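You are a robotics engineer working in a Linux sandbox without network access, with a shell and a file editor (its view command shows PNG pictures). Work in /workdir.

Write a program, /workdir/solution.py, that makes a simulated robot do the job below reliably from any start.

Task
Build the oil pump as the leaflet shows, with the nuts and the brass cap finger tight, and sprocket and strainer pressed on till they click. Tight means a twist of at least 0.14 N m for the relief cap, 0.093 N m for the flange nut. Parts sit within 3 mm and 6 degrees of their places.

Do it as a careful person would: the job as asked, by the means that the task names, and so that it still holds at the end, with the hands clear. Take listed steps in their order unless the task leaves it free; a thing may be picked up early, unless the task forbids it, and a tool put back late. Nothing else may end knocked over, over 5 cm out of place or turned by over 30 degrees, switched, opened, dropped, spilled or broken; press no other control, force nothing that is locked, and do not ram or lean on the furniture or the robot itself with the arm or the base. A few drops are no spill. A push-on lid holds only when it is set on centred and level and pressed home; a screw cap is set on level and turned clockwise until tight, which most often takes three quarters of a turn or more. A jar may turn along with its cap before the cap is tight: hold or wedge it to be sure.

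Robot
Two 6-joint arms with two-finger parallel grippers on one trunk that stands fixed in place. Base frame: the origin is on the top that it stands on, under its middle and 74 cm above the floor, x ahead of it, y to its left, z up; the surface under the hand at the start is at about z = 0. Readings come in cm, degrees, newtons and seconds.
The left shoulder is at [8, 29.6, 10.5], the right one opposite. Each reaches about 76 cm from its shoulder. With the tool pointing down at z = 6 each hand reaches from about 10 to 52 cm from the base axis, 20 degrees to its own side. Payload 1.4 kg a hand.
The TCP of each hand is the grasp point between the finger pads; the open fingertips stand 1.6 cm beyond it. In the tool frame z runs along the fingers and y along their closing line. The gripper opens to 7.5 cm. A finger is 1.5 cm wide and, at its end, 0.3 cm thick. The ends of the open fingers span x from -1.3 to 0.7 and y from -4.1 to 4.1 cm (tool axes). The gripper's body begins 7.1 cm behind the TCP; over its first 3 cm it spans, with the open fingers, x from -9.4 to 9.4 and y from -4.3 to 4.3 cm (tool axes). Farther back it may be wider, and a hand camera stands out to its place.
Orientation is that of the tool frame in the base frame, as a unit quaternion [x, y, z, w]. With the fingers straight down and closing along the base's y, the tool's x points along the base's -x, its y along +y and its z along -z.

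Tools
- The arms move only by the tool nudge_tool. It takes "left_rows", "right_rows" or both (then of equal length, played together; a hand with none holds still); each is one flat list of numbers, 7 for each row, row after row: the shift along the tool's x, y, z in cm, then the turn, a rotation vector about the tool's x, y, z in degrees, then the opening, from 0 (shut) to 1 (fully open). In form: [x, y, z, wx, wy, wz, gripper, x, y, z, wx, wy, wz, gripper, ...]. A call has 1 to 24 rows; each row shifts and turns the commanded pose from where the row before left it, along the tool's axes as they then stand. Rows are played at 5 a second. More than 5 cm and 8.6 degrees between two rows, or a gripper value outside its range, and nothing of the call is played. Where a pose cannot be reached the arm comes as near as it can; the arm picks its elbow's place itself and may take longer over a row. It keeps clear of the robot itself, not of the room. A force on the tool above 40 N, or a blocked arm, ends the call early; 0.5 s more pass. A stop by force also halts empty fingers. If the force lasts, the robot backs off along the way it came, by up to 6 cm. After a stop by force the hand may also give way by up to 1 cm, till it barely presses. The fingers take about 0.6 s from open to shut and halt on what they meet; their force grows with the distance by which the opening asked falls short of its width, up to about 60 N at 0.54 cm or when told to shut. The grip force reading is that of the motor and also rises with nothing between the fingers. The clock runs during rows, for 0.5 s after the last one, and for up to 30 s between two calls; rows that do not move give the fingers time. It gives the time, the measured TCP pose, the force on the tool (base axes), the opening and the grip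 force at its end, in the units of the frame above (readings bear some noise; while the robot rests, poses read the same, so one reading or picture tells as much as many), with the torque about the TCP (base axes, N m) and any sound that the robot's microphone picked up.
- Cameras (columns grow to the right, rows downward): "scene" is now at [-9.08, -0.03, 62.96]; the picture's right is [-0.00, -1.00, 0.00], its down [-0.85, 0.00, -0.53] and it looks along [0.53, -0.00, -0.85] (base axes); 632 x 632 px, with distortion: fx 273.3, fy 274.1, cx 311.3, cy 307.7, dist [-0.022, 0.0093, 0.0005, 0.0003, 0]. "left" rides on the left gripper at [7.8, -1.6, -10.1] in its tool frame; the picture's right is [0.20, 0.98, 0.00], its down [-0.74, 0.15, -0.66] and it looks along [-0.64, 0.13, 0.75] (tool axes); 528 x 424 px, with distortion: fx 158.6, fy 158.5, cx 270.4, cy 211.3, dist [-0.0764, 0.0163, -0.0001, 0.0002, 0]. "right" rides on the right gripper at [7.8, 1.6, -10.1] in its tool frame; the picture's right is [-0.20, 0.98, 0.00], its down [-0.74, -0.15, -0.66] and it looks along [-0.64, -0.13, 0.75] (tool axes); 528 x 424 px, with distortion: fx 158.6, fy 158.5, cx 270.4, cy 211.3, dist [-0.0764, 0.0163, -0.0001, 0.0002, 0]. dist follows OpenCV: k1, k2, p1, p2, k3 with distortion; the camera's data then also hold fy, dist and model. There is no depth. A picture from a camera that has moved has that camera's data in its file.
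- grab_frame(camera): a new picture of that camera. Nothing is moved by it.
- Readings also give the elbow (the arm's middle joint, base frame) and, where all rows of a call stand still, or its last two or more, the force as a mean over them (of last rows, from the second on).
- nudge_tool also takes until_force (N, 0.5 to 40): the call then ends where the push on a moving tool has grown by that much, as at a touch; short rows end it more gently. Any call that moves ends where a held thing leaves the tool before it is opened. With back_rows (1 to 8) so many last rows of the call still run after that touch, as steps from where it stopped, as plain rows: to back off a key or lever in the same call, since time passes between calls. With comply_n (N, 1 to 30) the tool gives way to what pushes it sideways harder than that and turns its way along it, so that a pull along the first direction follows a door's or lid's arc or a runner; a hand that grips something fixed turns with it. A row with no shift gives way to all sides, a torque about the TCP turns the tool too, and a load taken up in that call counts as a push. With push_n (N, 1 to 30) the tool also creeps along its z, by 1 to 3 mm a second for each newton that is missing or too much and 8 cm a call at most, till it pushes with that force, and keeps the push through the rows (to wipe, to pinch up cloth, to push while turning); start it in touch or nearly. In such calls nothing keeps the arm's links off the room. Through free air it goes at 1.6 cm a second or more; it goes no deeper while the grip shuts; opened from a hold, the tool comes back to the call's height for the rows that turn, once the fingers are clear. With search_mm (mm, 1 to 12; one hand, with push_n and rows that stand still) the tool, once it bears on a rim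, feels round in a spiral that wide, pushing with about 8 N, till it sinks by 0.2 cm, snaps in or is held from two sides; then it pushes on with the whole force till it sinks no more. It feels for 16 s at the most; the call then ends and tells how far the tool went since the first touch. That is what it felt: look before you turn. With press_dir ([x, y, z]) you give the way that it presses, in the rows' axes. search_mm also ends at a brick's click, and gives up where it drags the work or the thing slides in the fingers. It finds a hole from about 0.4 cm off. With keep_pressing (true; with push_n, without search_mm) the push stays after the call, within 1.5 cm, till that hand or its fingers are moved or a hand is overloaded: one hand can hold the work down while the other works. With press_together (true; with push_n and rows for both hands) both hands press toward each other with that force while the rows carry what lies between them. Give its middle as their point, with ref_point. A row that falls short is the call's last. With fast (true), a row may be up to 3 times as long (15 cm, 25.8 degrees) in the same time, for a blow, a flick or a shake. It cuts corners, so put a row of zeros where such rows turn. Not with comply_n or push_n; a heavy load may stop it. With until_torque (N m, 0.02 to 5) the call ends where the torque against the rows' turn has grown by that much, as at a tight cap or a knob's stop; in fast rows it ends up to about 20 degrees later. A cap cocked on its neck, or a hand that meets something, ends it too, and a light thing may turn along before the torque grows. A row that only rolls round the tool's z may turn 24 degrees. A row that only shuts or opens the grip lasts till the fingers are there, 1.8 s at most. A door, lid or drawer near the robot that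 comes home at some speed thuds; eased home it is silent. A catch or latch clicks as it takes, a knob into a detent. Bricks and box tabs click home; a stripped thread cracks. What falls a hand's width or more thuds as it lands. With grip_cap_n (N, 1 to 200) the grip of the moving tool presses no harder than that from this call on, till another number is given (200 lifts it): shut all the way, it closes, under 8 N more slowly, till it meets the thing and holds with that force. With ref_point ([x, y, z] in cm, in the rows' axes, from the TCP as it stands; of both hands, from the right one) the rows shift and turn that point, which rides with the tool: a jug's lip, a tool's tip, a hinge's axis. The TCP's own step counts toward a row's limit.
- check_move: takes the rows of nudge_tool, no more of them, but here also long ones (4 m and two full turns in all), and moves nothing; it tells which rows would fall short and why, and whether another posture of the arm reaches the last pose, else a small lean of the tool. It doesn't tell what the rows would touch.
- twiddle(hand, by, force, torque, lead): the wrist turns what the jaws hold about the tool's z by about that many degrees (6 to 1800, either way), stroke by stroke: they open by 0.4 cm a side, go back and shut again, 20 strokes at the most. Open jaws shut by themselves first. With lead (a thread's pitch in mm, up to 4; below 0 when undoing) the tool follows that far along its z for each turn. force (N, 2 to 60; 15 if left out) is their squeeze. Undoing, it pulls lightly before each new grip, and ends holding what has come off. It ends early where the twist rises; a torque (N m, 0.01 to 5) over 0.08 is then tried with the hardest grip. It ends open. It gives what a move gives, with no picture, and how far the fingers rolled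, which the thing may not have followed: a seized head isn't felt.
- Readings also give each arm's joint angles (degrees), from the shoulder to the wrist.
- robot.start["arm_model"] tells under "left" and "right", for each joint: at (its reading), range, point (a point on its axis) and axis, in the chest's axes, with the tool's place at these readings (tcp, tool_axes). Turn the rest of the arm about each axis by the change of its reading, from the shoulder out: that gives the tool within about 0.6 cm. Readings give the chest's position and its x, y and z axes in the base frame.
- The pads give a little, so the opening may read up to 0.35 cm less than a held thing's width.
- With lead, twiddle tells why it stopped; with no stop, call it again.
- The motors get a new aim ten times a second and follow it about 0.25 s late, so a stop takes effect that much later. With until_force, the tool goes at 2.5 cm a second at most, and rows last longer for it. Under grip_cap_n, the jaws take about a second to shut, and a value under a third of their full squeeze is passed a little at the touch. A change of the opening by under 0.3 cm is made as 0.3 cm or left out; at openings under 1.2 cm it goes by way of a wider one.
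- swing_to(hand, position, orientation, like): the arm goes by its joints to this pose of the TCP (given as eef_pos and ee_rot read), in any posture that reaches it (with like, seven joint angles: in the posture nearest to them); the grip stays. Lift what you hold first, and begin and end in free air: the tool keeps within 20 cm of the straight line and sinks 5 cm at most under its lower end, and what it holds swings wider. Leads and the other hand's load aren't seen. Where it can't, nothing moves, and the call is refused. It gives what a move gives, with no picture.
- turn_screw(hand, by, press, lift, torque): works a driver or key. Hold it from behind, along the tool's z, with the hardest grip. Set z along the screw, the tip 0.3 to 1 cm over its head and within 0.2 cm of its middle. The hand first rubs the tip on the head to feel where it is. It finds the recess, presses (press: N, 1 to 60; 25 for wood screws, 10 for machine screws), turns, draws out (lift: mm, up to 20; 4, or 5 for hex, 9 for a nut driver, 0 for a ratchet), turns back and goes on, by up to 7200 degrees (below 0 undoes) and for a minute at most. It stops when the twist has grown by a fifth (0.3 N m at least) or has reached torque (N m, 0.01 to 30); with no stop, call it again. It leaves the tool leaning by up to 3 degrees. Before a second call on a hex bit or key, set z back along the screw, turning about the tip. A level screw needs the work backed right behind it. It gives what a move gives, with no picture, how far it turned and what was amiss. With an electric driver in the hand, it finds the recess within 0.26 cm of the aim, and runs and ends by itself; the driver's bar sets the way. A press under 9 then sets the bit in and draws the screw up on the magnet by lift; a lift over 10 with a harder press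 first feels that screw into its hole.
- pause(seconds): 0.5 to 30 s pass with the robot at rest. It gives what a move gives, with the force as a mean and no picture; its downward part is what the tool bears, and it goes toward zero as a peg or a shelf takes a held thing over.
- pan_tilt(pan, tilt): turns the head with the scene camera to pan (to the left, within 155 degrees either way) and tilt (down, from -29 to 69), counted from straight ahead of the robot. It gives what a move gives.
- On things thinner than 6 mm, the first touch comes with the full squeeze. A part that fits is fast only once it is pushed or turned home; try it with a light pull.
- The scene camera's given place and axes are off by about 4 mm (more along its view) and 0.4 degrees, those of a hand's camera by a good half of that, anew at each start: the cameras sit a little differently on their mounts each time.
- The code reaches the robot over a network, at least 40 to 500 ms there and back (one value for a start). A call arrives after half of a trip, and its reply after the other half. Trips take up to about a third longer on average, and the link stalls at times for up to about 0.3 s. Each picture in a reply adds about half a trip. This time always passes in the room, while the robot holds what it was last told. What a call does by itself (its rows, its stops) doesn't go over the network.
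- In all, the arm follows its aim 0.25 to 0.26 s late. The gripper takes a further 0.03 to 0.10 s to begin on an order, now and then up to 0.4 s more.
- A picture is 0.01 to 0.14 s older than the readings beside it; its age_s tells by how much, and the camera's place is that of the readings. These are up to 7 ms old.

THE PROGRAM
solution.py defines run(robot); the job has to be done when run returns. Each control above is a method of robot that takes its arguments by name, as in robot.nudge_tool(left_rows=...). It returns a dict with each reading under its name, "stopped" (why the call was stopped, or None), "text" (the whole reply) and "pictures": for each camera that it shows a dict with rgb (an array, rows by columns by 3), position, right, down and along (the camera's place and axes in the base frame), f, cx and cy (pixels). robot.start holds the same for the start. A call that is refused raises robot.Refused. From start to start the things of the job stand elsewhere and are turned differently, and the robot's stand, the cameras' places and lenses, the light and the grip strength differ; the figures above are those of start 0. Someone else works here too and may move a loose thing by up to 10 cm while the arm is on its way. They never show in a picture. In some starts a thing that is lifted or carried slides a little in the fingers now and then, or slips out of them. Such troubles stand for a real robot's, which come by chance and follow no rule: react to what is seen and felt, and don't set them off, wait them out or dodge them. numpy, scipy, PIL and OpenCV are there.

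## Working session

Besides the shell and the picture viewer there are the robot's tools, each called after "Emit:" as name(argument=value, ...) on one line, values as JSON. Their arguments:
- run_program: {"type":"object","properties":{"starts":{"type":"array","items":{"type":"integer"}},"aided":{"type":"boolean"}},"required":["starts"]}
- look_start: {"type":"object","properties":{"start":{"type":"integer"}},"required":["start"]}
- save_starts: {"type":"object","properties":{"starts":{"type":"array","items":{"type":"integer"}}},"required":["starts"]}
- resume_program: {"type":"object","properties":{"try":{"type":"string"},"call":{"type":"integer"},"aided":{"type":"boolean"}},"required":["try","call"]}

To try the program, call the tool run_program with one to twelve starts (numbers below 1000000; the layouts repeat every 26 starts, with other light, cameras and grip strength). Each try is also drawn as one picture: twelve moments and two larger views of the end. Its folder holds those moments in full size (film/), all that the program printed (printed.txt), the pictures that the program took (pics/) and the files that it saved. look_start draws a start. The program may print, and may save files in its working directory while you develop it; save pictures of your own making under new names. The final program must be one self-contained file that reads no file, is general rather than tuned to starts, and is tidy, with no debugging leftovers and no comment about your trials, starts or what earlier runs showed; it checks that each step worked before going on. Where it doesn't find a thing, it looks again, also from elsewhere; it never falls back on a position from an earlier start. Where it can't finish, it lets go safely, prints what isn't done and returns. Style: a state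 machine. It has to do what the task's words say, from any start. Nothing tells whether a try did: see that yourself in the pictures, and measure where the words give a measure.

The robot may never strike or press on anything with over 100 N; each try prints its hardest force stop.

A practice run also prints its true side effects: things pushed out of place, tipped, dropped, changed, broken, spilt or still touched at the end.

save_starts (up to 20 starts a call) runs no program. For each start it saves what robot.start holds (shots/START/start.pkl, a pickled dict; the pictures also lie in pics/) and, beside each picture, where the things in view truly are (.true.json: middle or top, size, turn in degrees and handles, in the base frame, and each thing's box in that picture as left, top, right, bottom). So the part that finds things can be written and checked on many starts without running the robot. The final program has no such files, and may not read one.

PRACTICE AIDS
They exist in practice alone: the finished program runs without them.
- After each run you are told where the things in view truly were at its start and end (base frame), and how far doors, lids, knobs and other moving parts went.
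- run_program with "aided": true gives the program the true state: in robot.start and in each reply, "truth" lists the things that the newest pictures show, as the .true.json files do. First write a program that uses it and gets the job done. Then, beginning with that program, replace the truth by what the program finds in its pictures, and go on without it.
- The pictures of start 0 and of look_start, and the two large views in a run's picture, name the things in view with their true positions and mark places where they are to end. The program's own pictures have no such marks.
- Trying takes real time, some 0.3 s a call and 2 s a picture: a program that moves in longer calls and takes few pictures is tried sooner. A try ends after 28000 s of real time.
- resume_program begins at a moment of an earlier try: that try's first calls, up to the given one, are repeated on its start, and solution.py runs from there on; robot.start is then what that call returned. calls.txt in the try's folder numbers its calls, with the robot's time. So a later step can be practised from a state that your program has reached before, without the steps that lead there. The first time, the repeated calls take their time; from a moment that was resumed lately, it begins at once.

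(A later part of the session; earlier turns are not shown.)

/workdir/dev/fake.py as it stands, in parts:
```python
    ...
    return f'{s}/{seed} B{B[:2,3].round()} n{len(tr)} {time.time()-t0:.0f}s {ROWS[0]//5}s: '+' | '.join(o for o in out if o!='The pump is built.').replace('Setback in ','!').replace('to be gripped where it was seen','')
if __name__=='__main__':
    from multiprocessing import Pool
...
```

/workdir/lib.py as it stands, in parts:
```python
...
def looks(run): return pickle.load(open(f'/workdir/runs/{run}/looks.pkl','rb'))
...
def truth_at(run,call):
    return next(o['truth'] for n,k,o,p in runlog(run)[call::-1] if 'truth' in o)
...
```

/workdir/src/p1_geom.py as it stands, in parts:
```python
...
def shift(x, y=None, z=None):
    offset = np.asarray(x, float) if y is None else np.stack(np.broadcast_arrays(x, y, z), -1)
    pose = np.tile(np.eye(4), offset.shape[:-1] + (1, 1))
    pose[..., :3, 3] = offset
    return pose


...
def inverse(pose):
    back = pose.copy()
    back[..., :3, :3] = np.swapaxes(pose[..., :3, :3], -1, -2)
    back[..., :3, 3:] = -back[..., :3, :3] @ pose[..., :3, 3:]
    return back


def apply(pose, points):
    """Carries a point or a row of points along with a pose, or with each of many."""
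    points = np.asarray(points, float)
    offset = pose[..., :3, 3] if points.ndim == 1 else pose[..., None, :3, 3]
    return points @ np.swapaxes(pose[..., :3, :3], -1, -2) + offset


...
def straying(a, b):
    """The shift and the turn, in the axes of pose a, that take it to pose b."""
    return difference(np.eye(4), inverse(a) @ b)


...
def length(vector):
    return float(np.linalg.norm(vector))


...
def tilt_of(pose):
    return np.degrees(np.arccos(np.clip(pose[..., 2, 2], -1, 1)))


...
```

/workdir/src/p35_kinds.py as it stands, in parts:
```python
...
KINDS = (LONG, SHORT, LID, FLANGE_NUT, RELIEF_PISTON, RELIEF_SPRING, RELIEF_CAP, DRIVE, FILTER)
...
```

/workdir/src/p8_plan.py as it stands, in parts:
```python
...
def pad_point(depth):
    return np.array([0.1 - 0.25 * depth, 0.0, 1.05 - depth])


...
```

```bash
cd /workdir && for s in 78 79 81 82 89 91 92 95 99 100 101 102; do echo "-- $s"; W=170 ./tr 024_start$s 0 3000 | grep '!!\|STOP' | grep -v "fell short" | head -12; done
```

```text
-- 78
-- 79
198 !!  the cover is no longer where it was seen [take:1893,find_again:1868]
413 stroke fast STOP -54 w 1.23 1.27 tq .05 [3.8,-1.7,2.4,.01] [0,0,0]
421 stroke slow STOP -2 w 1.22 1.2 tq .07 [-1.4,1.1,.4,.04] [0,0,0]
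674 stroke slow STOP -26 w 1.2 1.2 tq 0 [-.2,1.2,-.6,-.02] [0,0,0]
860 !!  the nut does not go in [set_in:2040]
987 stroke fast STOP -118 w 1.24 1.25 tq 0 [.3,-.5,0,-.02] [0,0,0]
993 stroke slow STOP -4 w 1.21 1.2 tq .1 [-.2,1.1,.3,.04] [0,0,0]
1197 stroke fast STOP -151 w 2.58 2.58 tq 0 [-2.3,2.9,.4,-.16] [0,0,0]
1204 stroke slow STOP -5 w 2.56 2.56 tq 0 [.3,.2,.9,-.05] [0,0,0]
-- 81
343 stroke fast STOP -125 w 1.25 1.29 tq .02 [2.1,-.5,-.1,.06] [0,0,0]
350 stroke slow STOP -4 w 1.25 1.25 tq .11 [.2,-.2,.4,.11] [0,0,0]
473 stroke fast STOP -158 w 1.22 1.25 tq -.02 [-4.1,-1.5,-.7,.02] [0,0,0]
480 stroke slow STOP -3 w 1.22 1.19 tq .12 [4.9,4.9,1.1,.09] [0,0,0]
-- 82
328 stroke fast STOP -145 w 1.23 1.25 tq -.03 [-1.2,1,-.1,.08] [0,0,0]
335 stroke slow STOP -2 w 1.21 1.21 tq .07 [1.6,.7,1.1,-.05] [0,0,0]
446 stroke fast STOP -157 w 1.23 1.32 tq .04 [-2.7,1.1,-.2,.06] [0,0,0]
453 stroke slow STOP -2 w 1.28 1.25 tq .08 [1.6,.9,1.8,.06] [0,0,0]
574 stroke fast STOP -167 w 1.23 1.25 tq 0 [-.8,1.1,.2,.02] [0,0,0]
581 stroke slow STOP -2 w 1.21 1.19 tq .09 [3.1,0,1.3,-.13] [0,0,0]
733 stroke fast STOP -158 w 2.57 2.57 tq -.06 [-6.6,1.6,.1,-.18] [0,0,0]
740 stroke slow STOP -5 w 2.55 2.55 tq 0 [1.4,-.2,.8,.02] [0,0,0]
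-- 89
193 !!  the cover is no longer where it was seen [take:1893,find_again:1868]
358 stroke fast STOP -130 w 1.22 1.27 tq .04 [2.2,1.1,.8,-.03] [0,0,0]
364 stroke slow STOP -5 w 1.25 1.22 tq .09 [.6,0,-.1,.18] [0,0,0]
497 stroke slow STOP -2 w 1.3 1.27 tq .08 [1.6,0,-.3,.08] [0,0,0]
766 stroke fast STOP -43 w 1.25 1.3 tq -.01 [.5,-.3,1.6,-.03] [0,0,0]
772 stroke slow STOP -5 w 1.25 1.25 tq .08 [.1,-.4,1.1,.16] [0,0,0]
900 !!  the piston has come off its seat []
940 !!  there is no piston to be gripped where it was seen []
1104 stroke fast STOP -173 w 2.57 2.6 tq .02 [-.9,1.2,.4,-.2] [0,0,0]
1111 stroke slow STOP -3 w 2.55 2.55 tq .04 [.2,.5,.5,-.04] [0,0,0]
-- 91
364 stroke fast STOP -168 w 1.25 1.25 tq -.02 [-1.5,-.9,1,-.06] [0,0,0]
371 stroke slow STOP -2 w 1.22 1.19 tq .05 [1.2,.5,.8,-.1] [0,0,0]
481 stroke fast STOP -163 w 1.25 1.25 tq -.04 [-1.4,-.1,.2,.06] [0,0,0]
489 stroke slow STOP -4 w 1.22 1.22 tq .12 [1.1,.6,.9,.02] [0,0,0]
497 !!  there is no nut to be gripped where it was seen []
505 !!  there is no nut to be gripped where it was seen []
613 STOP stopped in row 10 (right hand): the held thing left the tool; the commanded pose is now the measured one
613 !!  the right arm: stopped in row 10 (right hand): the held thing left the tool; the commanded pose is now the measured one [set_down:2008,travel:1453,follow:1219,_pl
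711 !!  there is no nut to be gripped where it was seen []
-- 92
348 stroke fast STOP -159 w 1.24 1.24 tq -.02 [-3.6,-1.8,.6,.09] [0,0,0]
355 stroke slow STOP -3 w 1.22 1.2 tq .06 [0,1.3,1.6,.02] [0,0,0]
529 !!  the nut does not go in [set_in:2040]
701 !!  the nut does not go in [set_in:2040]
839 stroke fast STOP -164 w 1.24 1.24 tq .08 [-.1,-.9,.5,.09] [0,0,0]
846 stroke slow STOP -4 w 1.22 1.22 tq .05 [2.5,.2,.3,.02] [0,0,0]
962 stroke fast STOP -165 w 1.23 1.26 tq .01 [2.8,.9,-.3,.1] [0,0,0]
969 stroke slow STOP -3 w 1.23 1.22 tq .11 [.4,0,1,.1] [0,0,0]
1138 stroke fast STOP -154 w 2.58 2.59 tq -.04 [-.7,2.2,1.3,-.17] [0,0,0]
1146 stroke slow STOP -5 w 2.56 2.56 tq -.01 [1,-1,.7,-.09] [0,0,0]
-- 95
134 !!  there is no short  to be gripped where it was seen []
290 STOP stopped in row 1 (right hand): the force on the tool passed its limit at 40 N (the readings are from after the
290 !!  the right arm: stopped in row 1 (right hand): the force on the tool passed its limit at 40 N (the readings are from after the stop); the commanded pos [take:1897,
424 stroke fast STOP -111 w 1.23 1.26 tq -.03 [4.8,-2.7,1.9,0] [0,0,0]
431 stroke slow STOP -6 w 1.2 1.2 tq .05 [-2.1,.4,-.1,-.03] [0,0,0]
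600 stroke fast STOP -106 w 1.23 1.23 tq .05 [-2.1,2.3,-.4,-.09] [0,0,0]
608 stroke slow STOP -2 w 1.2 1.2 tq .04 [-.5,-1,.7,-.05] [0,0,0]
736 stroke fast STOP -163 w 1.23 1.23 tq -.06 [-1.7,2.2,-1.9,0] [0,0,0]
743 stroke slow STOP -2 w 1.2 1.2 tq .07 [.4,.8,1,-.08] [0,0,0]
1037 !!  the spring does not go in [set_in:2040]
1121 stroke fast STOP -157 w 2.58 2.58 tq .01 [-1.7,-1.1,.7,-.17] [0,0,0]
1128 stroke slow STOP -4 w 2.55 2.55 tq .01 [-1.5,.7,1.4,-.15] [0,0,0]
-- 99
466 stroke fast STOP -162 w 1.23 1.24 tq -.04 [-.1,.6,-.7,.04] [0,0,0]
473 stroke slow STOP -3 w 1.22 1.2 tq .02 [.2,.5,.8,-.04] [0,0,0]
586 stroke fast STOP -167 w 1.23 1.26 tq .02 [-.2,.7,.4,.08] [0,0,0]
593 stroke slow STOP -4 w 1.23 1.22 tq .13 [.8,.2,.9,.03] [0,0,0]
705 stroke fast STOP -166 w 1.23 1.24 tq -.03 [-2.1,.6,-.4,.02] [0,0,0]
712 stroke slow STOP -2 w 1.22 1.2 tq .07 [.8,-.5,1.5,.02] [0,0,0]
983 stroke fast STOP -160 w 2.58 2.58 tq -.03 [-.6,1.3,.1,-.19] [0,0,0]
990 stroke slow STOP -10 w 2.56 2.56 tq .01 [1.1,-.9,0,-.09] [0,0,0]
-- 100
185 !!  the cover is no longer where it was seen [take:1893,find_again:1868]
203 STOP stopped in row 4 (left hand): the held thing left the tool; the commanded pose is now the measured one
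203 !!  the left arm: stopped in row 4 (left hand): the held thing left the tool; the commanded pose is now the measured one [set_in:2022,travel:1453,follow:1219,_play:12
368 stroke fast STOP -117 w 1.23 1.26 tq -.01 [-1.8,1.6,.3,.02] [0,0,0]
376 stroke slow STOP -4 w 1.23 1.23 tq .14 [.8,-1.2,2.4,.09] [0,0,0]
495 stroke fast STOP -162 w 1.23 1.26 tq .02 [2.8,-.3,1.8,.05] [0,0,0]
503 stroke slow STOP -4 w 1.23 1.19 tq .08 [4.5,-3.4,2.9,-.06] [0,0,0]
614 stroke fast STOP -168 w 1.23 1.26 tq -.04 [-1.7,2.4,-.6,.1] [0,0,0]
621 stroke slow STOP -5 w 1.23 1.23 tq .15 [1.9,-1.4,.8,.12] [0,0,0]
782 stroke fast STOP -139 w 2.59 2.59 tq -.01 [-.5,0,0,-.14] [0,0,0]
789 stroke slow STOP -5 w 2.55 2.55 tq -.03 [-.2,-.3,.1,-.07] [0,0,0]
-- 101
226 !!  the cover is no longer where it was seen [take:1893,find_again:1868]
231 !!  there is no cover to be gripped where it was seen []
436 stroke fast STOP -140 w 1.24 1.3 tq .07 [-3.6,-1.7,-1.3,0] [0,0,0]
443 stroke slow STOP -5 w 1.27 1.24 tq .1 [.5,2,1.1,.13] [0,0,0]
559 stroke fast STOP -171 w 1.24 1.27 tq .03 [-1.9,-.6,-.2,0] [0,0,0]
566 stroke slow STOP -5 w 1.24 1.21 tq .13 [.5,.1,-.1,.15] [0,0,0]
706 stroke fast STOP -152 w 1.24 1.24 tq .07 [-3.3,-.9,-.9,-.01] [0,0,0]
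713 stroke slow STOP -6 w 1.21 1.18 tq .11 [1.8,.9,.8,0] [0,0,0]
876 stroke fast STOP -16 w 2.57 2.6 tq .1 [-.9,-.5,.5,-.04] [0,0,0]
882 stroke slow STOP 0 w 2.57 2.57 tq -.02 [.6,.6,.9,-.08] [0,0,0]
-- 102
386 stroke fast STOP -72 w 1.23 1.26 tq .02 [1.5,1.3,-.8,0] [0,0,0]
393 stroke slow STOP -3 w 1.23 1.2 tq .09 [.8,2.1,1,.04] [0,0,0]
683 stroke slow STOP -28 w 1.18 1.18 tq -.02 [-.3,-.3,.4,-.05] [0,0,0]
835 stroke fast STOP -167 w 1.23 1.26 tq -.06 [-2.9,-.5,-.5,.06] [0,0,0]
842 stroke slow STOP -4 w 1.2 1.2 tq .11 [.7,.8,1.6,.06] [0,0,0]
1107 stroke slow STOP -18 w 2.55 2.55 tq -.09 [.7,-.8,.2,.02] [0,0,0]
```

```bash
cd /workdir && W=200 ./tr 024_start92 360 560 "inhand|bear " | head -70
```

```text
363 inspect [47,-4] left [(nut,[46.71,-3.84,.52],0,.66)]
363 grasp left lean 22.5 w 1.29 3.09 merit 3.21 q [39,52,53,56,94,14] [-5,2,114,45,89,-1] to [37.51,32.08,5.6]
363 == TAKE nut
371 took [.65,.66,.65,.65,.63] 1.2 slip [.19,-0,.01]
371 == SET_IN nut
380 bearings True [.52,.51,.59,.59,.59] [.14,-.03,.05,-.02,.06,-.12]
385 lowered [.85,.11,1.29] -> [.85,.11,1.29,.26,-2.69,-.03] [-2,-.2,8.4,-.04]
386 height 8.33 8.24 (T,[38.5,32.7,7.7],61,13)
390 height 8.31 8.32 (T,[38.4,32.7,7.7],61,13)
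402 lowered [.85,.13,1.32] -> [.85,.13,1.32,.34,-2.9,.02] [-1,-.1,5.8,0]
403 height 8.29 8.27 (T,[38.4,32.7,7.7],61,12)
407 height 8.29 8.33 (T,[38.4,32.7,7.7],61,12)
419 lowered [.88,.17,1.24] -> [.88,.17,1.24,.51,-2.99,.06] [2.1,-1.8,-1,.04]
420 height 8.17 8.18 (T,[38.6,32.7,7.6],60,12)
427 height 6.62 6.6 (T,[38.6,32.9,6.3],61,10)
431 height 6.63 6.59 (T,[38.6,32.9,6.3],61,10)
443 lowered [.7,.11,1.06] -> [.7,.11,1.06,.34,-2.04,.1] [-.7,1.1,5,-.01]
444 height 8.02 8 (T,[38.1,32.8,7.7],62,8)
448 height 8.06 8.09 (T,[38.1,32.8,7.7],62,7)
460 lowered [.74,.08,1.1] -> [.74,.08,1.1,.45,-2.37,.1] [-1.4,-.8,5.5,.05]
461 height 8.23 8.23 (T,[38.1,32.6,7.7],61,8)
465 height 8.23 8.28 (T,[38.1,32.6,7.7],61,7)
472 bearings False [.38,.5,.44,.5,.5] [0,0,0,0,0,0]
477 lowered [.46,.63,.73] -> [.46,.63,.73,1.35,-1.23,1.19] [4.9,3.9,1.5,.02]
478 height 7.63 7.64 (T,[38.1,33.6,7.1],62,10)
484 height 6.65 6.63 (T,[37.5,34.1,6.3],64,8)
488 height 6.37 6.35 (T,[37.5,34.1,6.3],65,8)
492 thread False [(6.25,5.7),(6.95,9.9),(7.12,-1.0),(8.25,-.8)]
504 lowered [-.32,-.79,-0] -> [-.32,-.79,-0,-1.75,1.06,-1.45] [-2.3,-2.3,2.2,-.12]
505 height 6.78 6.83 (T,[36.8,31.6,7.4],58,2)
510 height 5.73 5.73 (T,[35.9,32,6.3],60,3)
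514 thread False [(6.6,4.3),(7.13,8.0),(7.24,1.1),(8.29,-1.2)]
524 lowered [-.02,-.03,.24] -> [.69,.22,.11,.23,-2.17,.16] [-.4,-.5,3,0]
525 height 7.11 7.06 (T,[38.4,32.6,7.8],61,15)
529 height 6.98 6.92 (T,[38.5,32.5,7.6],61,15)
529 !!  the nut does not go in [set_in:2040]
531 == SET_DOWN nut
540 lowered [-.01,-.04,.24] -> [.07,-.07,-.07,-.64,-.25,.14] [1.3,-1,6.1,-.03]
547 inspect [26,-1] left [(nut,[25.8,-.41,.52],0,.7)]
547 grasp left lean 7.5 w 1.29 3.09 merit 4.61 q [54,26,96,54,91,12] [-4,16,97,63,90,-1] to [37.51,32.08,5.6]
547 == TAKE nut
556 took [.59,.58,.58,.59,.6] 1.22 slip [.01,-0,.01]
556 == SET_IN nut
```

```bash
cd /workdir && W=200 ./tr 024_start79 680 900 "inhand|bear " | head -64
```

```text
682 inspect [29,-21] left [(nut,[28.76,-21.19,.52],0,.75)]
682 grasp left lean 30 w 1.29 3.09 merit 2.24 q [69,53,53,45,99,7] [21,14,102,34,87,-15] to [44.94,16.1,5.6]
682 == TAKE nut
692 took [.71,.72,.72,.72,.68] 1.2 slip [.14,-0,.23]
692 == SET_IN nut
707 lowered [.12,-.09,.43] -> [.42,-.17,-.63,-.61,-1.38,-0] [1.1,-.2,1.4,-.04]
708 height 6.44 6.33 (T,[45.7,15.1,6.8],88,23)
712 thread False [(7.04,4.7),(6.71,6.5),(6.98,.6),(8.27,-.7)]
725 lowered [.13,-.08,.42] -> [.18,-.09,.28,-.53,-.82,-.31] [3,-.9,.1,.01]
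726 height 7.29 7.23 (T,[45.4,15.1,7.6],88,22)
733 height 6.1 6.02 (T,[45.5,14.8,6.4],88,21)
737 thread False [(7.07,6.5),(6.72,6.5),(6.96,-.9),(7.92,-1.9)]
753 lowered [.06,-.05,.32] -> [.4,-.12,-.96,-.28,-.82,.08] [.8,0,3.5,-.04]
754 height 6.1 6 (T,[45.8,15.1,6.4],87,22)
758 thread False [(7.02,4.5),(6.69,6.6),(6.98,-1.1),(8.2,-1.9)]
770 lowered [.11,-.07,.49] -> [.11,-.07,.49,-.09,-.45,-.05] [1.1,1,2.6,-.08]
771 height 7.49 7.43 (T,[45.3,15.3,7.8],89,21)
775 height 7.48 7.39 (T,[45.4,15.3,7.8],89,21)
788 lowered [.11,-.03,.42] -> [.22,-.09,.16,.01,.01,0] [-2.4,1.1,-.3,-.04]
789 height 7.19 7.12 (T,[45.4,15,7.5],88,21)
796 height 6.1 6.05 (T,[45.5,14.8,6.4],88,20)
800 thread False [(7.03,7.3),(6.75,7.9),(7,-2.1),(8.29,-.1)]
815 lowered [.07,-0,.45] -> [.16,-.13,-.25,-.44,-1.05,-.33] [1,-.5,.8,.05]
816 height 6.77 6.71 (T,[45.6,15.3,7.1],87,22)
823 height 6.09 6.03 (T,[45.8,15.2,6.4],87,21)
827 thread False [(7,6.0),(6.68,7.4),(6.97,.0),(8.33,-2.5)]
839 lowered [.17,-.06,.48] -> [.17,-.06,.48,-.17,-.52,-.12] [-1.2,-.1,1.6,.03]
840 height 7.49 7.43 (T,[45.2,15.2,7.8],88,21)
844 height 7.48 7.41 (T,[45.2,15.2,7.8],87,20)
855 lowered [.01,-.03,.36] -> [.32,-.05,-.92,-.26,-1.6,-.3] [-4.4,2.7,6,-.04]
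856 height 6.07 6.04 (T,[45.7,14.8,6.4],87,21)
860 thread False [(7.01,5.3),(6.66,6.5),(6.95,.4),(7.95,-.3)]
860 !!  the nut does not go in [set_in:2040]
862 == SET_DOWN nut
871 lowered [-.03,.03,.27] -> [.22,-.32,.14,-.86,-.62,.04] [-3,2.9,2.7,.03]
878 inspect [29,-1] left [(nut,[29.61,-1.83,.53],0,.71)]
878 grasp left lean 7.5 w 1.29 3.09 merit 4.11 q [56,34,82,56,91,-16] [22,36,67,70,91,-14] to [44.94,16.1,5.6]
878 == TAKE nut
886 took [.67,.66,.66,.67,.68] 1.21 slip [.05,-0,-.05]
886 == SET_IN nut
```

```bash
cd /workdir && W=200 ./tr 024_start92 370 410 "bear " | head -20; W=200 ./tr 024_start92 556 705 "bear " | head -32;  W=200 ./tr 024_start79 692 730 "bear "; cat dev/ih.py
```

```text
371 took [.65,.66,.65,.65,.63] 1.2 slip [.19,-0,.01]
371 == SET_IN nut
373 inhand [.66,.69,.69,.67,.67,.64,.82,.45,.45,.48,.88] 1.2 [-.52,-0,-.4,.03,29.76,-.11]
380 bearings True [.52,.51,.59,.59,.59] [.14,-.03,.05,-.02,.06,-.12]
380 inhand [.71,.54,.65,.69,.71,.84,.57,.65,.66,.45,.46] 1.2 [-.5,0,-.29,-.05,2.99,.31]
385 lowered [.85,.11,1.29] -> [.85,.11,1.29,.26,-2.69,-.03] [-2,-.2,8.4,-.04]
386 inhand [.65,.54,.54,.67,.5,.56,.62,.41,.46,.34,.34] 1.2 [-0,-0,-0,-0,-.14,.04]
386 height 8.33 8.24 (T,[38.5,32.7,7.7],61,13)
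390 inhand [.68,.71,.71,.36,.38,.51,.45,.44,.35,.4,.4] 1.2 [-0,-0,0,-0,-.15,.03]
390 height 8.31 8.32 (T,[38.4,32.7,7.7],61,13)
397 inhand [.75,.66,.74,.38,.57,.51,.48,.39,.5,.49,.49] 1.2 [0,-0,0,-0,-.17,.04]
402 lowered [.85,.13,1.32] -> [.85,.13,1.32,.34,-2.9,.02] [-1,-.1,5.8,0]
403 inhand [.77,.68,.69,.56,.56,.49,.53,.45,.45,.48,.48] 1.2 [-0,-0,0,-0,-.17,.02]
403 height 8.29 8.27 (T,[38.4,32.7,7.7],61,12)
407 inhand [.86,.76,.79,.61,.52,.48,.59,.49,.52,.52,.53] 1.2 [-.01,-0,0,-0,-.08,.02]
407 height 8.29 8.33 (T,[38.4,32.7,7.7],61,12)
556 took [.59,.58,.58,.59,.6] 1.22 slip [.01,-0,.01]
556 == SET_IN nut
558 inhand [.54,.58,.58,.52,.53,.62,.62,.35,.35,.38,.5] 1.22 [-.1,-0,-0,-.01,9.84,.07]
563 inhand [.51,.55,.55,.49,.49,.41,.39,.47,.47,.67,.68] 1.22 [-.36,0,-.22,-.01,33.62,.02]
568 lowered [-.09,-0,.52] -> [-.09,-0,.52,.02,.08,-.07] [-10.7,-1.8,12.1,.05]
569 inhand [.59,.6,.51,.68,.56,.6,.58,.65,.36,.56,.27] 1.22 [-.3,0,-.2,-0,-1.67,-.04]
569 height 7.86 7.83 (T,[37.6,32.6,7.8],64,32)
573 inhand [.8,.86,.77,.76,.73,.58,.55,.63,.32,.36,.57] 1.22 [-.03,0,-.01,0,.37,-.06]
573 height 7.88 7.88 (T,[37.5,32.6,7.8],64,31)
580 inhand [.69,.74,.71,.49,.75,.56,.56,.41,.41,.43,.5] 1.22 [-.15,0,-.06,0,.11,-.05]
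585 lowered [.77,.06,.99] -> [.77,.06,.99,0,-2.19,-.29] [3.8,-.7,2.5,0]
586 inhand [.72,.63,.72,.52,.47,.74,.43,.62,.39,.39,.44] 1.22 [.05,-0,.02,0,.21,-.02]
586 height 7.88 7.89 (T,[38.3,32.7,7.7],64,32)
594 inhand [.19,.73,.64,.84,.72,.67,.67,.45,.46,.64,.65] 1.22 [-.26,-0,-.19,-.01,-2.37,-.12]
594 height 6.99 7 (T,[38.8,32.8,6.5],64,31)
601 inhand [.7,.76,.72,.63,.55,.31,.44,.37,.32,.46,.45] 1.22 [.11,0,.04,0,.36,-0]
606 lowered [.68,.03,.86] -> [.68,.03,.86,.23,-2,-.14] [3,-.6,-.6,.06]
607 inhand [.7,.78,.77,.45,.71,.17,.53,.41,.63,.43,.39] 1.22 [.07,0,.03,0,.46,-.02]
607 height 7.73 7.74 (T,[38.4,32.6,7.4],63,30)
613 inhand [.14,.71,.71,.56,.56,.44,.44,.5,.48,.36,.28] 1.22 [-.3,-0,-.28,-0,-.23,.02]
613 height 7.2 7.21 (T,[38.8,32.8,6.5],62,30)
620 inhand [.79,.77,.78,.73,.52,.63,.59,.37,.37,.4,.54] 1.22 [.18,-0,.07,-0,.22,.02]
625 lowered [.78,.15,.91] -> [.78,.15,.91,.35,-2.23,.22] [3.6,.7,-2.1,0]
626 inhand [.8,.81,.76,.76,.7,.76,.55,.36,.38,.46,.58] 1.22 [.03,-0,.01,-0,.24,.01]
626 height 7.8 7.83 (T,[38.4,32.9,7.3],65,31)
633 inhand [.84,.78,.82,.78,.76,.66,.64,.45,.45,.41,.46] 1.22 [-.1,-0,-.05,-0,-.12,.02]
633 height 7.11 7.13 (T,[38.8,32.8,6.5],64,30)
640 inhand [.75,.73,.71,.71,.54,.55,.61,.4,.41,.28,.29] 1.22 [.16,0,.07,0,.26,-.03]
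645 lowered [.69,-.12,.86] -> [.69,-.12,.86,-.23,-1.64,-.18] [.9,-.2,-.8,-.07]
646 inhand [.77,.74,.74,.64,.65,.75,.58,.56,.37,.41,.34] 1.22 [-.08,0,-.04,0,.03,-.06]
646 height 7.9 7.9 (T,[38.3,32.1,7.4],63,30)
652 inhand [.58,.59,.73,.57,.72,.54,.56,.43,.43,.32,.38] 1.22 [-.08,-0,-.08,-0,-.17,0]
692 took [.71,.72,.72,.72,.68] 1.2 slip [.14,-0,.23]
692 == SET_IN nut
695 inhand [.28,.55,.55,.54,.54,.65,.57,.5,.5,.59,.57] 1.2 [-.47,0,-.3,.07,22.06,-.38]
698 inhand [.42,.65,.65,.49,.55,.39,.39,.47,.47,.36,.37] 1.2 [-.19,0,-.18,.01,-.68,-.18]
707 lowered [.12,-.09,.43] -> [.42,-.17,-.63,-.61,-1.38,-0] [1.1,-.2,1.4,-.04]
708 inhand [.7,.71,.71,.62,.35,.52,.5,.48,.36,.37,.39] 1.2 [-.01,0,-.01,.01,.04,-.08]
708 height 6.44 6.33 (T,[45.7,15.1,6.8],88,23)
712 thread False [(7.04,4.7),(6.71,6.5),(6.98,.6),(8.27,-.7)]
719 inhand [.71,.73,.72,.65,.55,.5,.62,.5,.51,.4,.44] 1.2 [.01,0,0,0,.03,-.02]
725 lowered [.13,-.08,.42] -> [.18,-.09,.28,-.53,-.82,-.31] [3,-.9,.1,.01]
726 inhand [.7,.71,.71,.57,.57,.56,.47,.42,.42,.45,.4] 1.2 [0,0,-0,0,-.01,-.02]
726 height 7.29 7.23 (T,[45.4,15.1,7.6],88,22)
import sys; sys.path.insert(0,'/workdir')
from lib import *
ims=[];r=4
for x in sys.argv[1:]:
    if '_' in x: run=x;continue
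    if x[0]=='r': r=float(x[1:]);continue
    l=look_at(run,int(x));v=view_of(run,l);tool=v.pose@inverse(l['mount']);L=looks(run);n=next((m for m in L if m['call']>l['call']),l)
    ld=(n['load'] if n['load'] and l['load'] else l['load'])
    items=[(globals()[ld[0]],tool@ld[1])] if ld else [s for s in shp(n['loose']+n['fixed']) if length(s[1][:3,3]-tool[:3,3])<12 and s[0] is not BODY]
    ims.append(around(v,apply(tool,(0,0,2 if ld else 3.5)),r,310,items,shp(l['fixed']) if ld else ()));cv2.putText(ims[-1],str(l['call']),(3,14),0,.5,(255,255,0))
save('/workdir/tmp/v.png',grid(ims,5))
```

```bash
cd /workdir && python3 dev/ih.py r2.5 024_start92 373 380 558 563 569 024_start79 695 698 708 888 && sed -n 60,200p lib.py && sed -n '/^class Outline/,$p' src/p4_view.py
```

```text
    vs=[];ss=[]
    for k,c,o in V:
        v=View(c);v.pose=mount0(h);v.usable[268:]=0;vs.append(v);ss.append(fingers(round(o[h+'_grip_width'],1)))
    f=fit(ss,np.eye(4),vs,[.17,.17,.17,.12,.12,.12],shift(v.eye),reaches=(6,5,3,2,1.5,1.5))
    return inverse(f.pose)@mount0(h)
def mask_own(v,M,w):
    keep=v.pose;v.pose=M;v.usable[258:]=0
    for sg in (-1,1):
        for k in range(3):
            P=[(x,sg*(w/2+y),z) for z,b,f,i,o in FINGER[k:k+2] for x in (b,f) for y in (i,o)]
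            if k==0: P+=[(.7,sg*(w/2+y),-6.5) for y in (.3,2.5)]
            cv2.fillConvexPoly(v.usable,cv2.convexHull(np.round(v.project(np.array(P))).astype(np.int32)),0)
    v.usable=cv2.erode(v.usable,np.ones((3,3),np.uint8));v.pose=keep
def handview(k,c,o,M):
    v=View(c);v.pose=toolpose(o,k)@M[k];mask_own(v,M[k],o[k+'_grip_width']);return v
def survey_run(s): return ('008' if s<12 else '009' if s<24 else '010')+f'_start{s}'
def all_truth(run):
    out=[]
    for n,kw,o,P in pickle.load(open(f'runs/{run}/log.pkl','rb')):
        for t in o.get('truth',[]):
            if not any(u['name']==t['name'] and length(np.subtract(u['centre'],t['centre']))<1 for u in out): out.append(t)
    return out
def closeups(run):
    out={}
    for n,rgb,pose,us,f,c,l,T in pickle.load(open(f'runs/{run}/close.pkl','rb')):
        v=View(dict(rgb=rgb,f=f[0],fy=f[1],cx=c[0]+.5,cy=c[1]+.5,dist=l,position=pose[:3,3],right=pose[:3,0],down=pose[:3,1],along=pose[:3,2]));v.usable=us
        out.setdefault(n,(T,[]))[1].append(v)
    return out
def lookat(v,p,rad,n=250,g=.7):
    a=unit(p-v.eye);r=unit(np.cross(a,UP));d=np.cross(a,r);u=np.linspace(-rad,rad,n)
    return gam(np.clip(v.sample(v.project(p+u[None,:,None]*r+u[:,None,None]*d),v.rgb,cv2.INTER_CUBIC),0,255),g)
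def mkview(t):
    rgb,pose,us,f,c,l=t
    v=View(dict(rgb=rgb,f=f[0],fy=f[1],cx=c[0]+.5,cy=c[1]+.5,dist=l,position=pose[:3,3],right=pose[:3,0],down=pose[:3,1],along=pose[:3,2]));v.usable=us.copy();return v
def insp(d):
    B,l,o=pickle.load(open(d+'/insp.pkl','rb'));return B,l,[(mkview(v),a,p,t) for v,a,p,t in o]
@lru_cache(None)
def runlog(run): return pickle.load(open(f'/workdir/runs/{run}/log.pkl','rb'))
@lru_cache(None)
def looks(run): return pickle.load(open(f'/workdir/runs/{run}/looks.pkl','rb'))
@lru_cache(None)
def picnums(run): return sorted({int(f.split('/')[-1].split('_')[0]) for f in glob.glob(f'/workdir/runs/{run}/pics/*.png')})
def look_at(run,call): return next(l for l in looks(run) if l['call']>=call)
def shp(items): return [(globals()[n],p) for n,p in items]
def view_of(run,l):
    p=dict(runlog(run)[l['call']][3][l['arm']],rgb=cv2.imread(f"/workdir/runs/{run}/pics/{picnums(run)[l['pic']]:03d}_{l['arm']}.png")[:,:,::-1].copy())
    class R:
        def grab_frame(s,camera): return {'pictures':{camera:p}}
    a=Arm(R(),{**runlog(run)[0][2],l['arm']+'_grip_width':l['width']},l['arm']);a.mount=l['mount'];v=a.look();v.pose=l['pose'];return v
def truth_at(run,call):
    return next(o['truth'] for n,k,o,p in runlog(run)[call::-1] if 'truth' in o)
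def around(v,point,r=5,size=300,items=(),others=()):
    c=v.project(np.array(point,float));w=max(12,r*v.focal[0]/length(point-v.eye))*1.2
    return draw(v,list(items) or [(NUT,shift(500,0,0))],size,box=(*(c-w),*(c+w)),others=others)
@lru_cache(None)
def aims(run,h):
    L=runlog(run);side=SIDE[h];J=lambda o:Arm(None,o,h).joints;T=link_frames(side,J(L[0][2]))[6];out={}
    for i,(n,k,o,p) in enumerate(L):
        if n=='nudge_tool' and h+'_rows' in k and 'text' in o:
            for r in np.reshape(k[h+'_rows'],(-1,7)): T=T@shift(r[:3])@turn(r[3:6])
            if o['stopped'] or 'out of reach' in o['text']: T=link_frames(side,J(o))[6]
            out[i]=joints_for(side,T),J(o),len(k[h+'_rows'])//7
    return out
class Outline:
    """The edges of a solid as one view should show them."""

    def __init__(self, view, solid, pose, others=()):
        index = solid.edges_seen_from(apply(inverse(pose), view.eye))
        self.whole = len(index)
        index = index[view.shows(view.project(apply(pose, solid.points[index])))]
        for other, other_pose in others:
            back = inverse(other_pose)
            index = index[~other.hides(apply(back @ pose, solid.points[index]), apply(back, view.eye))]
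        self.view, self.index = view, index
        self.points, self.along, self.dark_on_left = solid.points[index], solid.along[index], solid.dark_on_left[index]

    def place(self, pose):
        """The points in the base frame, their pixels, and the edges' directions and normals there."""
        points = apply(pose, self.points)
        pixels = self.view.project(points)
        along = unit(self.view.project(points + 0.02 * self.along @ pose[:3, :3].T) - pixels)
        return points, pixels, along, along[:, ::-1] * (1, -1)

    def measure(self, pose, reach):
        """Looks across each edge for the picture's edge.

        Gives the points, the pixels that each moves across its edge per cm, the way
        to the edge in pixels, and a weight that is zero where there is none.
        """
        points, pixels, along, normals = self.place(pose)
        offsets = np.arange(-reach - 1.5, reach + 1.51, 0.5)
        lines = pixels[:, None] + offsets[:, None] * normals[:, None]
        profile = sum(self.view.sample(lines + side * along[:, None], smooth=cv2.INTER_CUBIC)
                      for side in (-0.8, 0, 0.8)) / 3
        change = profile[:, 2:] - profile[:, :-2]
        slope = contrast(change) * self.view.shows(lines[:, 1:-1])
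        before, here, after = slope[:, :-2], slope[:, 1:-1], slope[:, 2:]
        strength = here ** 2 / (here ** 2 + EDGE_CONTRAST ** 2)
        peaks = (here > before) & (here >= after) & (before > 0) & (after > 0)
        peaks[self.dark_on_left] &= change[self.dark_on_left, 1:-1].sum(-1) < 0
        merit = peaks * strength * here ** 0.3 * np.exp(-0.7 * (offsets[2:-2] / reach) ** 2)
        best = np.arange(len(points)), merit.argmax(1)
        bend = np.minimum(before[best] - 2 * here[best] + after[best], -1e-6)
        way = offsets[2:-2][best[1]] + 0.25 * np.clip((before[best] - after[best]) / bend, -1, 1)
        gain = np.stack([np.sum((self.view.project(points + step) - pixels) * normals, 1) / 0.01
                         for step in np.eye(3) * 0.01], 1)
        return points, gain, way, strength[best] * peaks[best]


def contrast(change):
    """The size of a colour difference, with hue counted more than brightness."""
    grey = change.mean(-1)
    return np.sqrt(grey ** 2 + 2.0 * np.sum((change - grey[..., None]) ** 2, -1))


def grown(mask, pixels):
    return cv2.dilate(mask.astype(np.uint8), np.ones((2 * pixels + 1,) * 2, np.uint8)) > 0


def covariance(doubt):
    return np.asarray(doubt, float) if np.ndim(doubt) == 2 else np.diag(np.square(doubt))


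@dataclass
class Fit:
    pose: np.ndarray
    support: float
    count: int
    doubt: np.ndarray


def fit(solid, pose, views, doubt, pivot=None, others=(), reaches=(4, 3, 2, 1.5, 1.5), expected=None):
    """Moves a solid (or one for each view) till its edges lie on those of the views.

    doubt tells how far it may be off the expected pose: along the axes of pivot in cm,
    then about them in degrees, or as a covariance. support is the share of its edges found.
    """
    shapes = solid if isinstance(solid, list) else [solid] * len(views)
    expected = pose if expected is None else expected
    pivot = shift(expected[:3, 3]) if pivot is None else pivot
    back = inverse(pivot)
    stiffness = np.linalg.inv(covariance(doubt))
    information, support, count = stiffness, 0.0, 0
    for round_, reach in enumerate(reaches):
        if round_ % 2 == 0:
            outlines = [Outline(view, shape, pose, others) for view, shape in zip(views, shapes)]
            outlines = [outline for outline in outlines if len(outline.points) > 3]
        if not outlines:
            return Fit(pose, 0.0, 0, covariance(doubt))
        measured = [outline.measure(pose, reach) for outline in outlines]
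        points, gain, way, weight = (np.concatenate(column) for column in zip(*measured))
        gain = gain @ pivot[:3, :3]
        slopes = np.c_[gain, np.radians(np.cross(apply(back, points), gain))]
        strayed = straying(pivot, pose @ inverse(expected) @ pivot)
        step = np.zeros(6)
        for scale in np.array([1.0, 0.6, 0.4, 0.3, 0.3]) * reach:
            trust = weight / (1 + ((way - slopes @ step) / scale) ** 2) ** 2 / max(1.0, reach / 2) ** 2
            information = slopes.T @ (slopes * trust[:, None]) + stiffness
            step = np.linalg.solve(information, slopes.T @ (trust * way) - stiffness @ strayed)
        pose = pivot @ shift(step[:3]) @ turn(step[3:]) @ back @ pose
        support, count = float(np.mean(weight * np.exp(-((way - slopes @ step) / 0.9) ** 2))), len(way)
    return Fit(pose, support, count, np.linalg.inv(information))


def search(solid, pose, view, doubt, pivot=None, others=(), tries=3000, keep=4):
    """The few distinct poses, within about twice the doubt, whose edges lie nearest to those of the view."""
    outline = Outline(view, solid, pose, others)
    if len(outline.points) < 4:
        return [pose]
    random = np.random.default_rng(0)
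    pivot = shift(pose[:3, 3]) if pivot is None else pivot
    local = inverse(pivot) @ pose
    some = random.permutation(len(outline.points))[:120]
    ends = apply(local, np.r_[outline.points[some], outline.points[some] + 0.05 * outline.along[some]])
    limit = np.array(view.usable.shape[::-1]) - 1

    def distances(steps):
        turns = pivot[:3, :3] @ Rotation.from_rotvec(steps[:, 3:], degrees=True).as_matrix()
        placed = ends @ turns.transpose(0, 2, 1) + apply(pivot, steps[:, :3])[:, None]
        pixels, ahead = np.split(view.project(placed), 2, axis=1)
        along = ahead - pixels
        sector = np.round(np.arctan2(-along[..., 0], along[..., 1]) / np.pi * DIRECTIONS).astype(int)
        cell = np.clip(np.round(pixels).astype(int), 0, limit)
        return pixels, view.edge_distances[sector % DIRECTIONS, cell[..., 1], cell[..., 0]]

    scale = np.linalg.cholesky(covariance(doubt)).T
    steps = random.normal(size=(tries, 6)) @ scale
    pixels, gaps = distances(steps)
    scatter = float(np.median(np.linalg.norm(pixels - pixels.mean(0), axis=-1)))
    for share, survivors in ((0.3, 30), (0.15, 16), (0.07, 8), (0.0, keep)):
        tolerance = max(1.2, share * scatter)
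        merit = np.mean(1 / (1 + (gaps / tolerance) ** 2), 1)
        best = []
        while len(best) < survivors and merit.max() > 0:
            best.append(merit.argmax())
            merit[np.abs(pixels[:, :12] - pixels[best[-1], :12]).mean((1, 2)) < max(1.0, tolerance / 3)] = 0
        steps = steps[best]
        if share:
            brood = np.repeat(steps, tries // 3 // len(steps), 0)
            steps = np.r_[steps, brood + random.normal(size=brood.shape) @ scale * share]
            pixels, gaps = distances(steps)
    return [pivot @ shift(step[:3]) @ turn(step[3:]) @ local for step in steps]
```

View /workdir/tmp/v.png

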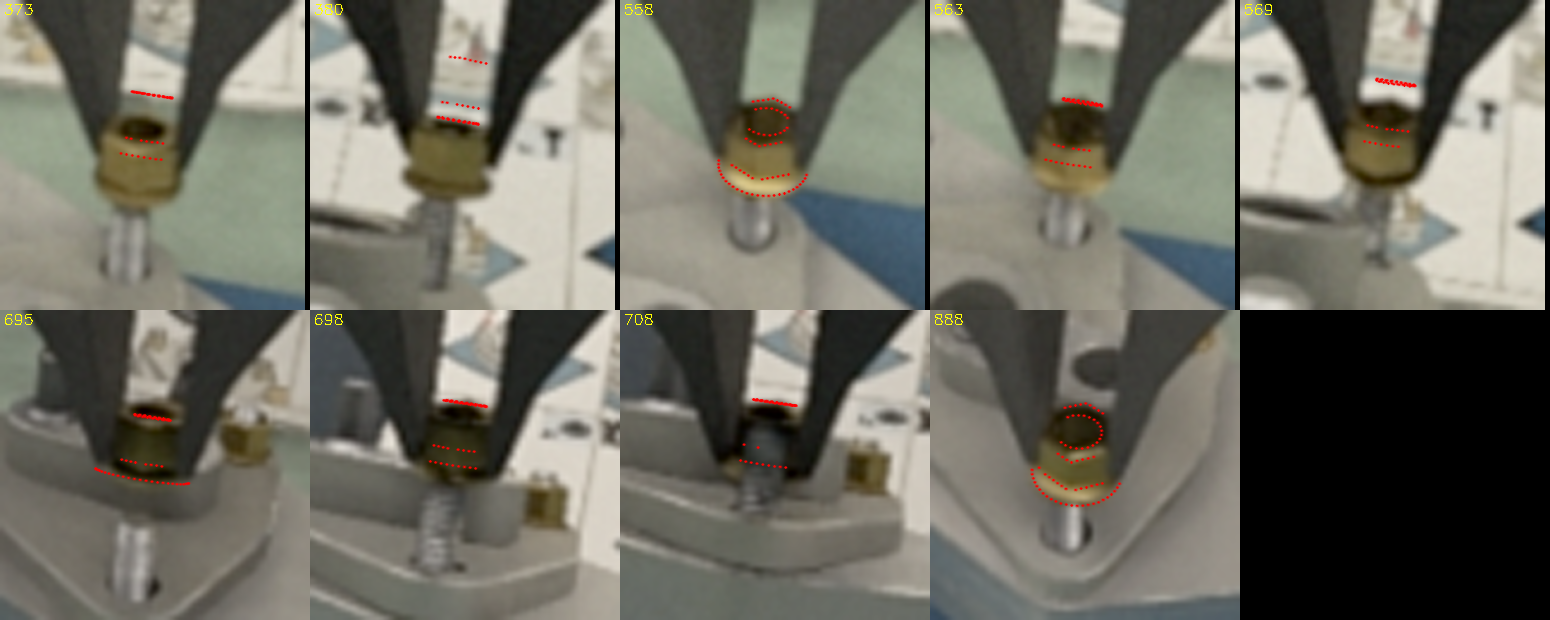

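```bash
cd /workdir && sed -n '/^def best_fit/,/^def /p' src/p5_find.py; cat > dev/ih2.py <<'E'
import sys; sys.path.insert(0,'/workdir')
from lib import *
NAME={id(k.solid):k for k in KINDS}
def cases(pats):
    for d in sorted(d for p in pats for d in glob.glob(f'/workdir/runs/{p}/looks.pkl')):
        run=d.split('/')[-2];L=looks(run)
        for i,l in enumerate(L):
            if l['load']:
                k=NAME[id(globals()[l['load'][0]])];tool=l['pose']@inverse(l['mount']);P=tool@l['load'][1]
                ts=[t for t in truth_at(run,l['call']) if t['name']==k.name and length(np.subtract(t['centre'],apply(P,k.solid.middle)))<4]
                if ts: yield run,l,k,tool,min(ts,key=lambda t:length(np.subtract(t['centre'],apply(P,k.solid.middle)))),not L[i-1]['load'],(L[i+1]['load'] or l['load'])[1] if i+1<len(L) else l['load'][1]
if __name__=='__main__':
    from collections import defaultdict
    R=defaultdict(list)
    for run,l,k,tool,t,first,new in cases(sys.argv[1:]):
        ch=straying(shift(pad_point(.25)),new@inverse(l['load'][1])@shift(pad_point(.25)))
        a,b=float(tilt_of(tool@l['load'][1])),float(tilt_of(tool@new))
        if first: R[k.name].append(abs(t['tilt']-a))
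        if abs(ch[4])>4 or length(ch[:3])>.3 or (first and abs(t['tilt']-a)>4): print(run,l['call'],k.name,'F' if first else '',np.round(ch[[0,2,4]],2),'tilt before %.0f after %.0f true %d'%(a,b,t['tilt']))
    for k,v in R.items(): print(k,len(v),np.round(np.sort(v)[-6:]))
E
python3 dev/ih2.py '01[5-9]*' '02*' | tail -90
```

```text
def best_fit(solid, poses, view, doubt, pivot=None, others=(), tries=3000):
    """The best fit of a solid near any of some poses."""
    fits = [fit(solid, start, [view], doubt, pivot, others, expected=pose)
            for pose in poses for start in search(solid, pose, view, doubt, pivot, others, tries, 1 + tries // 1000)]
    return max(fits, key=lambda found: found.support, default=None)


def find_body(view):
019_start13 800 oil strainer F [ 0.52  0.12 -1.72] tilt before 0 after 2 true 1
019_start2 101 long shaft gear F [-0.32  0.21  5.53] tilt before 3 after 9 true 9
019_start2 149 short shaft gear F [-0. -0.  0.] tilt before 49 after 49 true 130
019_start2 177 short shaft gear F [ 0.11  0.07 -0.39] tilt before 1 after 1 true 178
020_start53 1415 oil strainer F [ 0.87  0.32 -2.05] tilt before 1 after 3 true 2
020_start59 157 short shaft gear F [-0.02 -0.   -0.1 ] tilt before 1 after 2 true 178
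020_start62 144 short shaft gear F [ 0.53  0.47 -1.26] tilt before 2 after 1 true 1
020_start63 988 oil strainer F [0.24 0.21 0.07] tilt before 0 after 1 true 1
020_start70 369 short shaft gear  [0.63 0.43 3.26] tilt before 3 after 2 true 24
020_start70 609 short shaft gear  [ 0.05 -0.12  5.24] tilt before 5 after 1 true 2
020_start70 680 short shaft gear F [0.52 0.11 0.43] tilt before 3 after 4 true 6
020_start70 888 pump cover F [0.55 0.31 0.47] tilt before 2 after 1 true 2
020_start74 103 long shaft gear F [ 0.47 -0.27  2.31] tilt before 2 after 4 true 4
020_start74 703 relief piston F [0.26 0.08 4.19] tilt before 0 after 4 true 0
020_start74 957 oil strainer F [0.45 0.2  1.15] tilt before 1 after 0 true 5
020_start74 1170 oil strainer F [-0.21  0.23  1.03] tilt before 1 after 0 true 0
020_start76 202 pump cover F [ 0.4   0.51 -2.12] tilt before 0 after 2 true 2
022_start2 589 flange nut  [ 0.08 -0.07 -9.44] tilt before 0 after 9 true 0
022_start2 775 relief spring  [-0.31 -0.26 16.  ] tilt before 1 after 15 true 1
022_start2 778 relief spring  [ 0.11  0.11 26.96] tilt before 14 after 41 true 1
022_start2 785 relief spring  [  0.21   0.19 -12.33] tilt before 0 after 13 true 16
022_start70 282 flange nut F [-0.01  0.11 11.05] tilt before 0 after 11 true 1
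022_start70 766 relief piston F [ 0. -0.  0.] tilt before 0 after 0 true 7
023_start77 381 flange nut  [-0.   -0.03 11.99] tilt before 0 after 12 true 0
023_start77 390 flange nut  [-0.82 -0.62  7.56] tilt before 1 after 6 true 12
023_start77 407 flange nut  [ 0.87  0.53 -7.3 ] tilt before 2 after 9 true 20
023_start77 422 flange nut  [ -0.01  -0.01 -13.99] tilt before 0 after 14 true 10
024_start100 883 oil strainer F [ 0.86  0.61 -2.53] tilt before 0 after 3 true 0
024_start102 949 relief spring  [-0.04 -0.04 16.54] tilt before 1 after 16 true 0
024_start79 695 flange nut F [-0.47 -0.3  22.06] tilt before 0 after 22 true 1
024_start82 183 pump cover F [-0.3   0.41  1.12] tilt before 1 after 1 true 2
024_start82 228 flange nut F [ -0.17  -0.2  -13.68] tilt before 0 after 13 true 1
024_start89 386 flange nut F [-0.24  0.05 10.89] tilt before 0 after 11 true 0
024_start89 805 relief piston F [  0.34   0.07 -20.38] tilt before 0 after 20 true 0
024_start89 829 relief piston  [-0.01  0.19 13.51] tilt before 0 after 13 true 20
024_start89 837 relief piston  [  0.06   0.02 -14.04] tilt before 0 after 14 true 9
024_start89 845 relief piston  [0.53 0.16 2.63] tilt before 0 after 3 true 23
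024_start89 856 relief piston  [  0.02   0.01 -13.92] tilt before 2 after 13 true 24
024_start89 863 relief piston  [ 0.54  0.28 14.35] tilt before 4 after 11 true 37
024_start89 960 relief piston F [0.44 0.11 0.26] tilt before 1 after 1 true 1
024_start92 373 flange nut F [-0.52 -0.4  29.76] tilt before 0 after 30 true 0
024_start92 380 flange nut  [-0.5  -0.29  2.99] tilt before 2 after 2 true 15
024_start92 461 flange nut  [-0.15 -0.09  4.81] tilt before 2 after 2 true 8
024_start92 484 flange nut  [  0.14   0.12 -13.75] tilt before 3 after 13 true 8
024_start92 488 flange nut  [0.22 0.18 6.98] tilt before 13 after 7 true 8
024_start92 499 flange nut  [0.49 0.34 0.09] tilt before 2 after 2 true 3
024_start92 505 flange nut  [ 0.14  0.12 11.65] tilt before 2 after 13 true 2
024_start92 558 flange nut F [-0.1  -0.    9.84] tilt before 0 after 10 true 0
024_start92 563 flange nut  [-0.36 -0.22 33.62] tilt before 0 after 33 true 10
024_start92 569 flange nut  [-0.3  -0.2  -1.67] tilt before 0 after 2 true 32
024_start92 594 flange nut  [-0.26 -0.19 -2.37] tilt before 2 after 4 true 31
024_start92 613 flange nut  [-0.3  -0.28 -0.23] tilt before 2 after 2 true 30
024_start92 677 flange nut  [0.47 0.37 2.19] tilt before 3 after 1 true 32
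024_start92 683 flange nut  [  0.37   0.38 -33.92] tilt before 2 after 36 true 33
024_start95 767 relief piston  [-0.28 -0.2   9.33] tilt before 0 after 9 true 0
024_start95 780 relief piston  [-0.21 -0.11 11.51] tilt before 1 after 11 true 10
024_start95 787 relief piston  [  0.23   0.12 -13.6 ] tilt before 0 after 14 true 21
024_start95 843 relief piston  [-0.43 -0.21 13.3 ] tilt before 2 after 14 true 6
024_start95 945 relief spring  [-0.19  0.08 32.51] tilt before 1 after 32 true 1
024_start95 976 relief spring  [  0.15   0.07 -14.55] tilt before 2 after 16 true 12
024_start95 1034 relief spring  [-0.13 -0.08 15.35] tilt before 1 after 15 true 3
024_start99 789 relief spring  [-0.46 -0.44 26.64] tilt before 0 after 26 true 0
024_start99 792 relief spring  [-0.23  0.01 14.76] tilt before 26 after 41 true 0
024_start99 799 relief spring  [0.48 0.52 2.49] tilt before 0 after 3 true 14
024_start99 809 relief spring  [-0.11  0.1  27.78] tilt before 1 after 26 true 18
024_start99 816 relief spring  [  0.04   0.13 -27.8 ] tilt before 1 after 28 true 45
024_start99 874 relief spring  [  0.42   0.11 -22.66] tilt before 0 after 23 true 17
long shaft gear 28 [1. 1. 1. 2. 2. 6.]
short shaft gear 33 [  2.   3.   3.  81. 177. 177.]
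pump cover 34 [1. 1. 1. 1. 1. 2.]
flange nut 82 [1. 1. 1. 1. 2. 3.]
relief piston 26 [0. 1. 1. 1. 2. 7.]
relief spring 21 [1. 1. 1. 1. 1. 1.]
relief cap 22 [1. 1. 1. 1. 1. 1.]
drive sprocket 22 [1. 1. 1. 1. 1. 2.]
oil strainer 29 [2. 2. 2. 3. 3. 4.]
```

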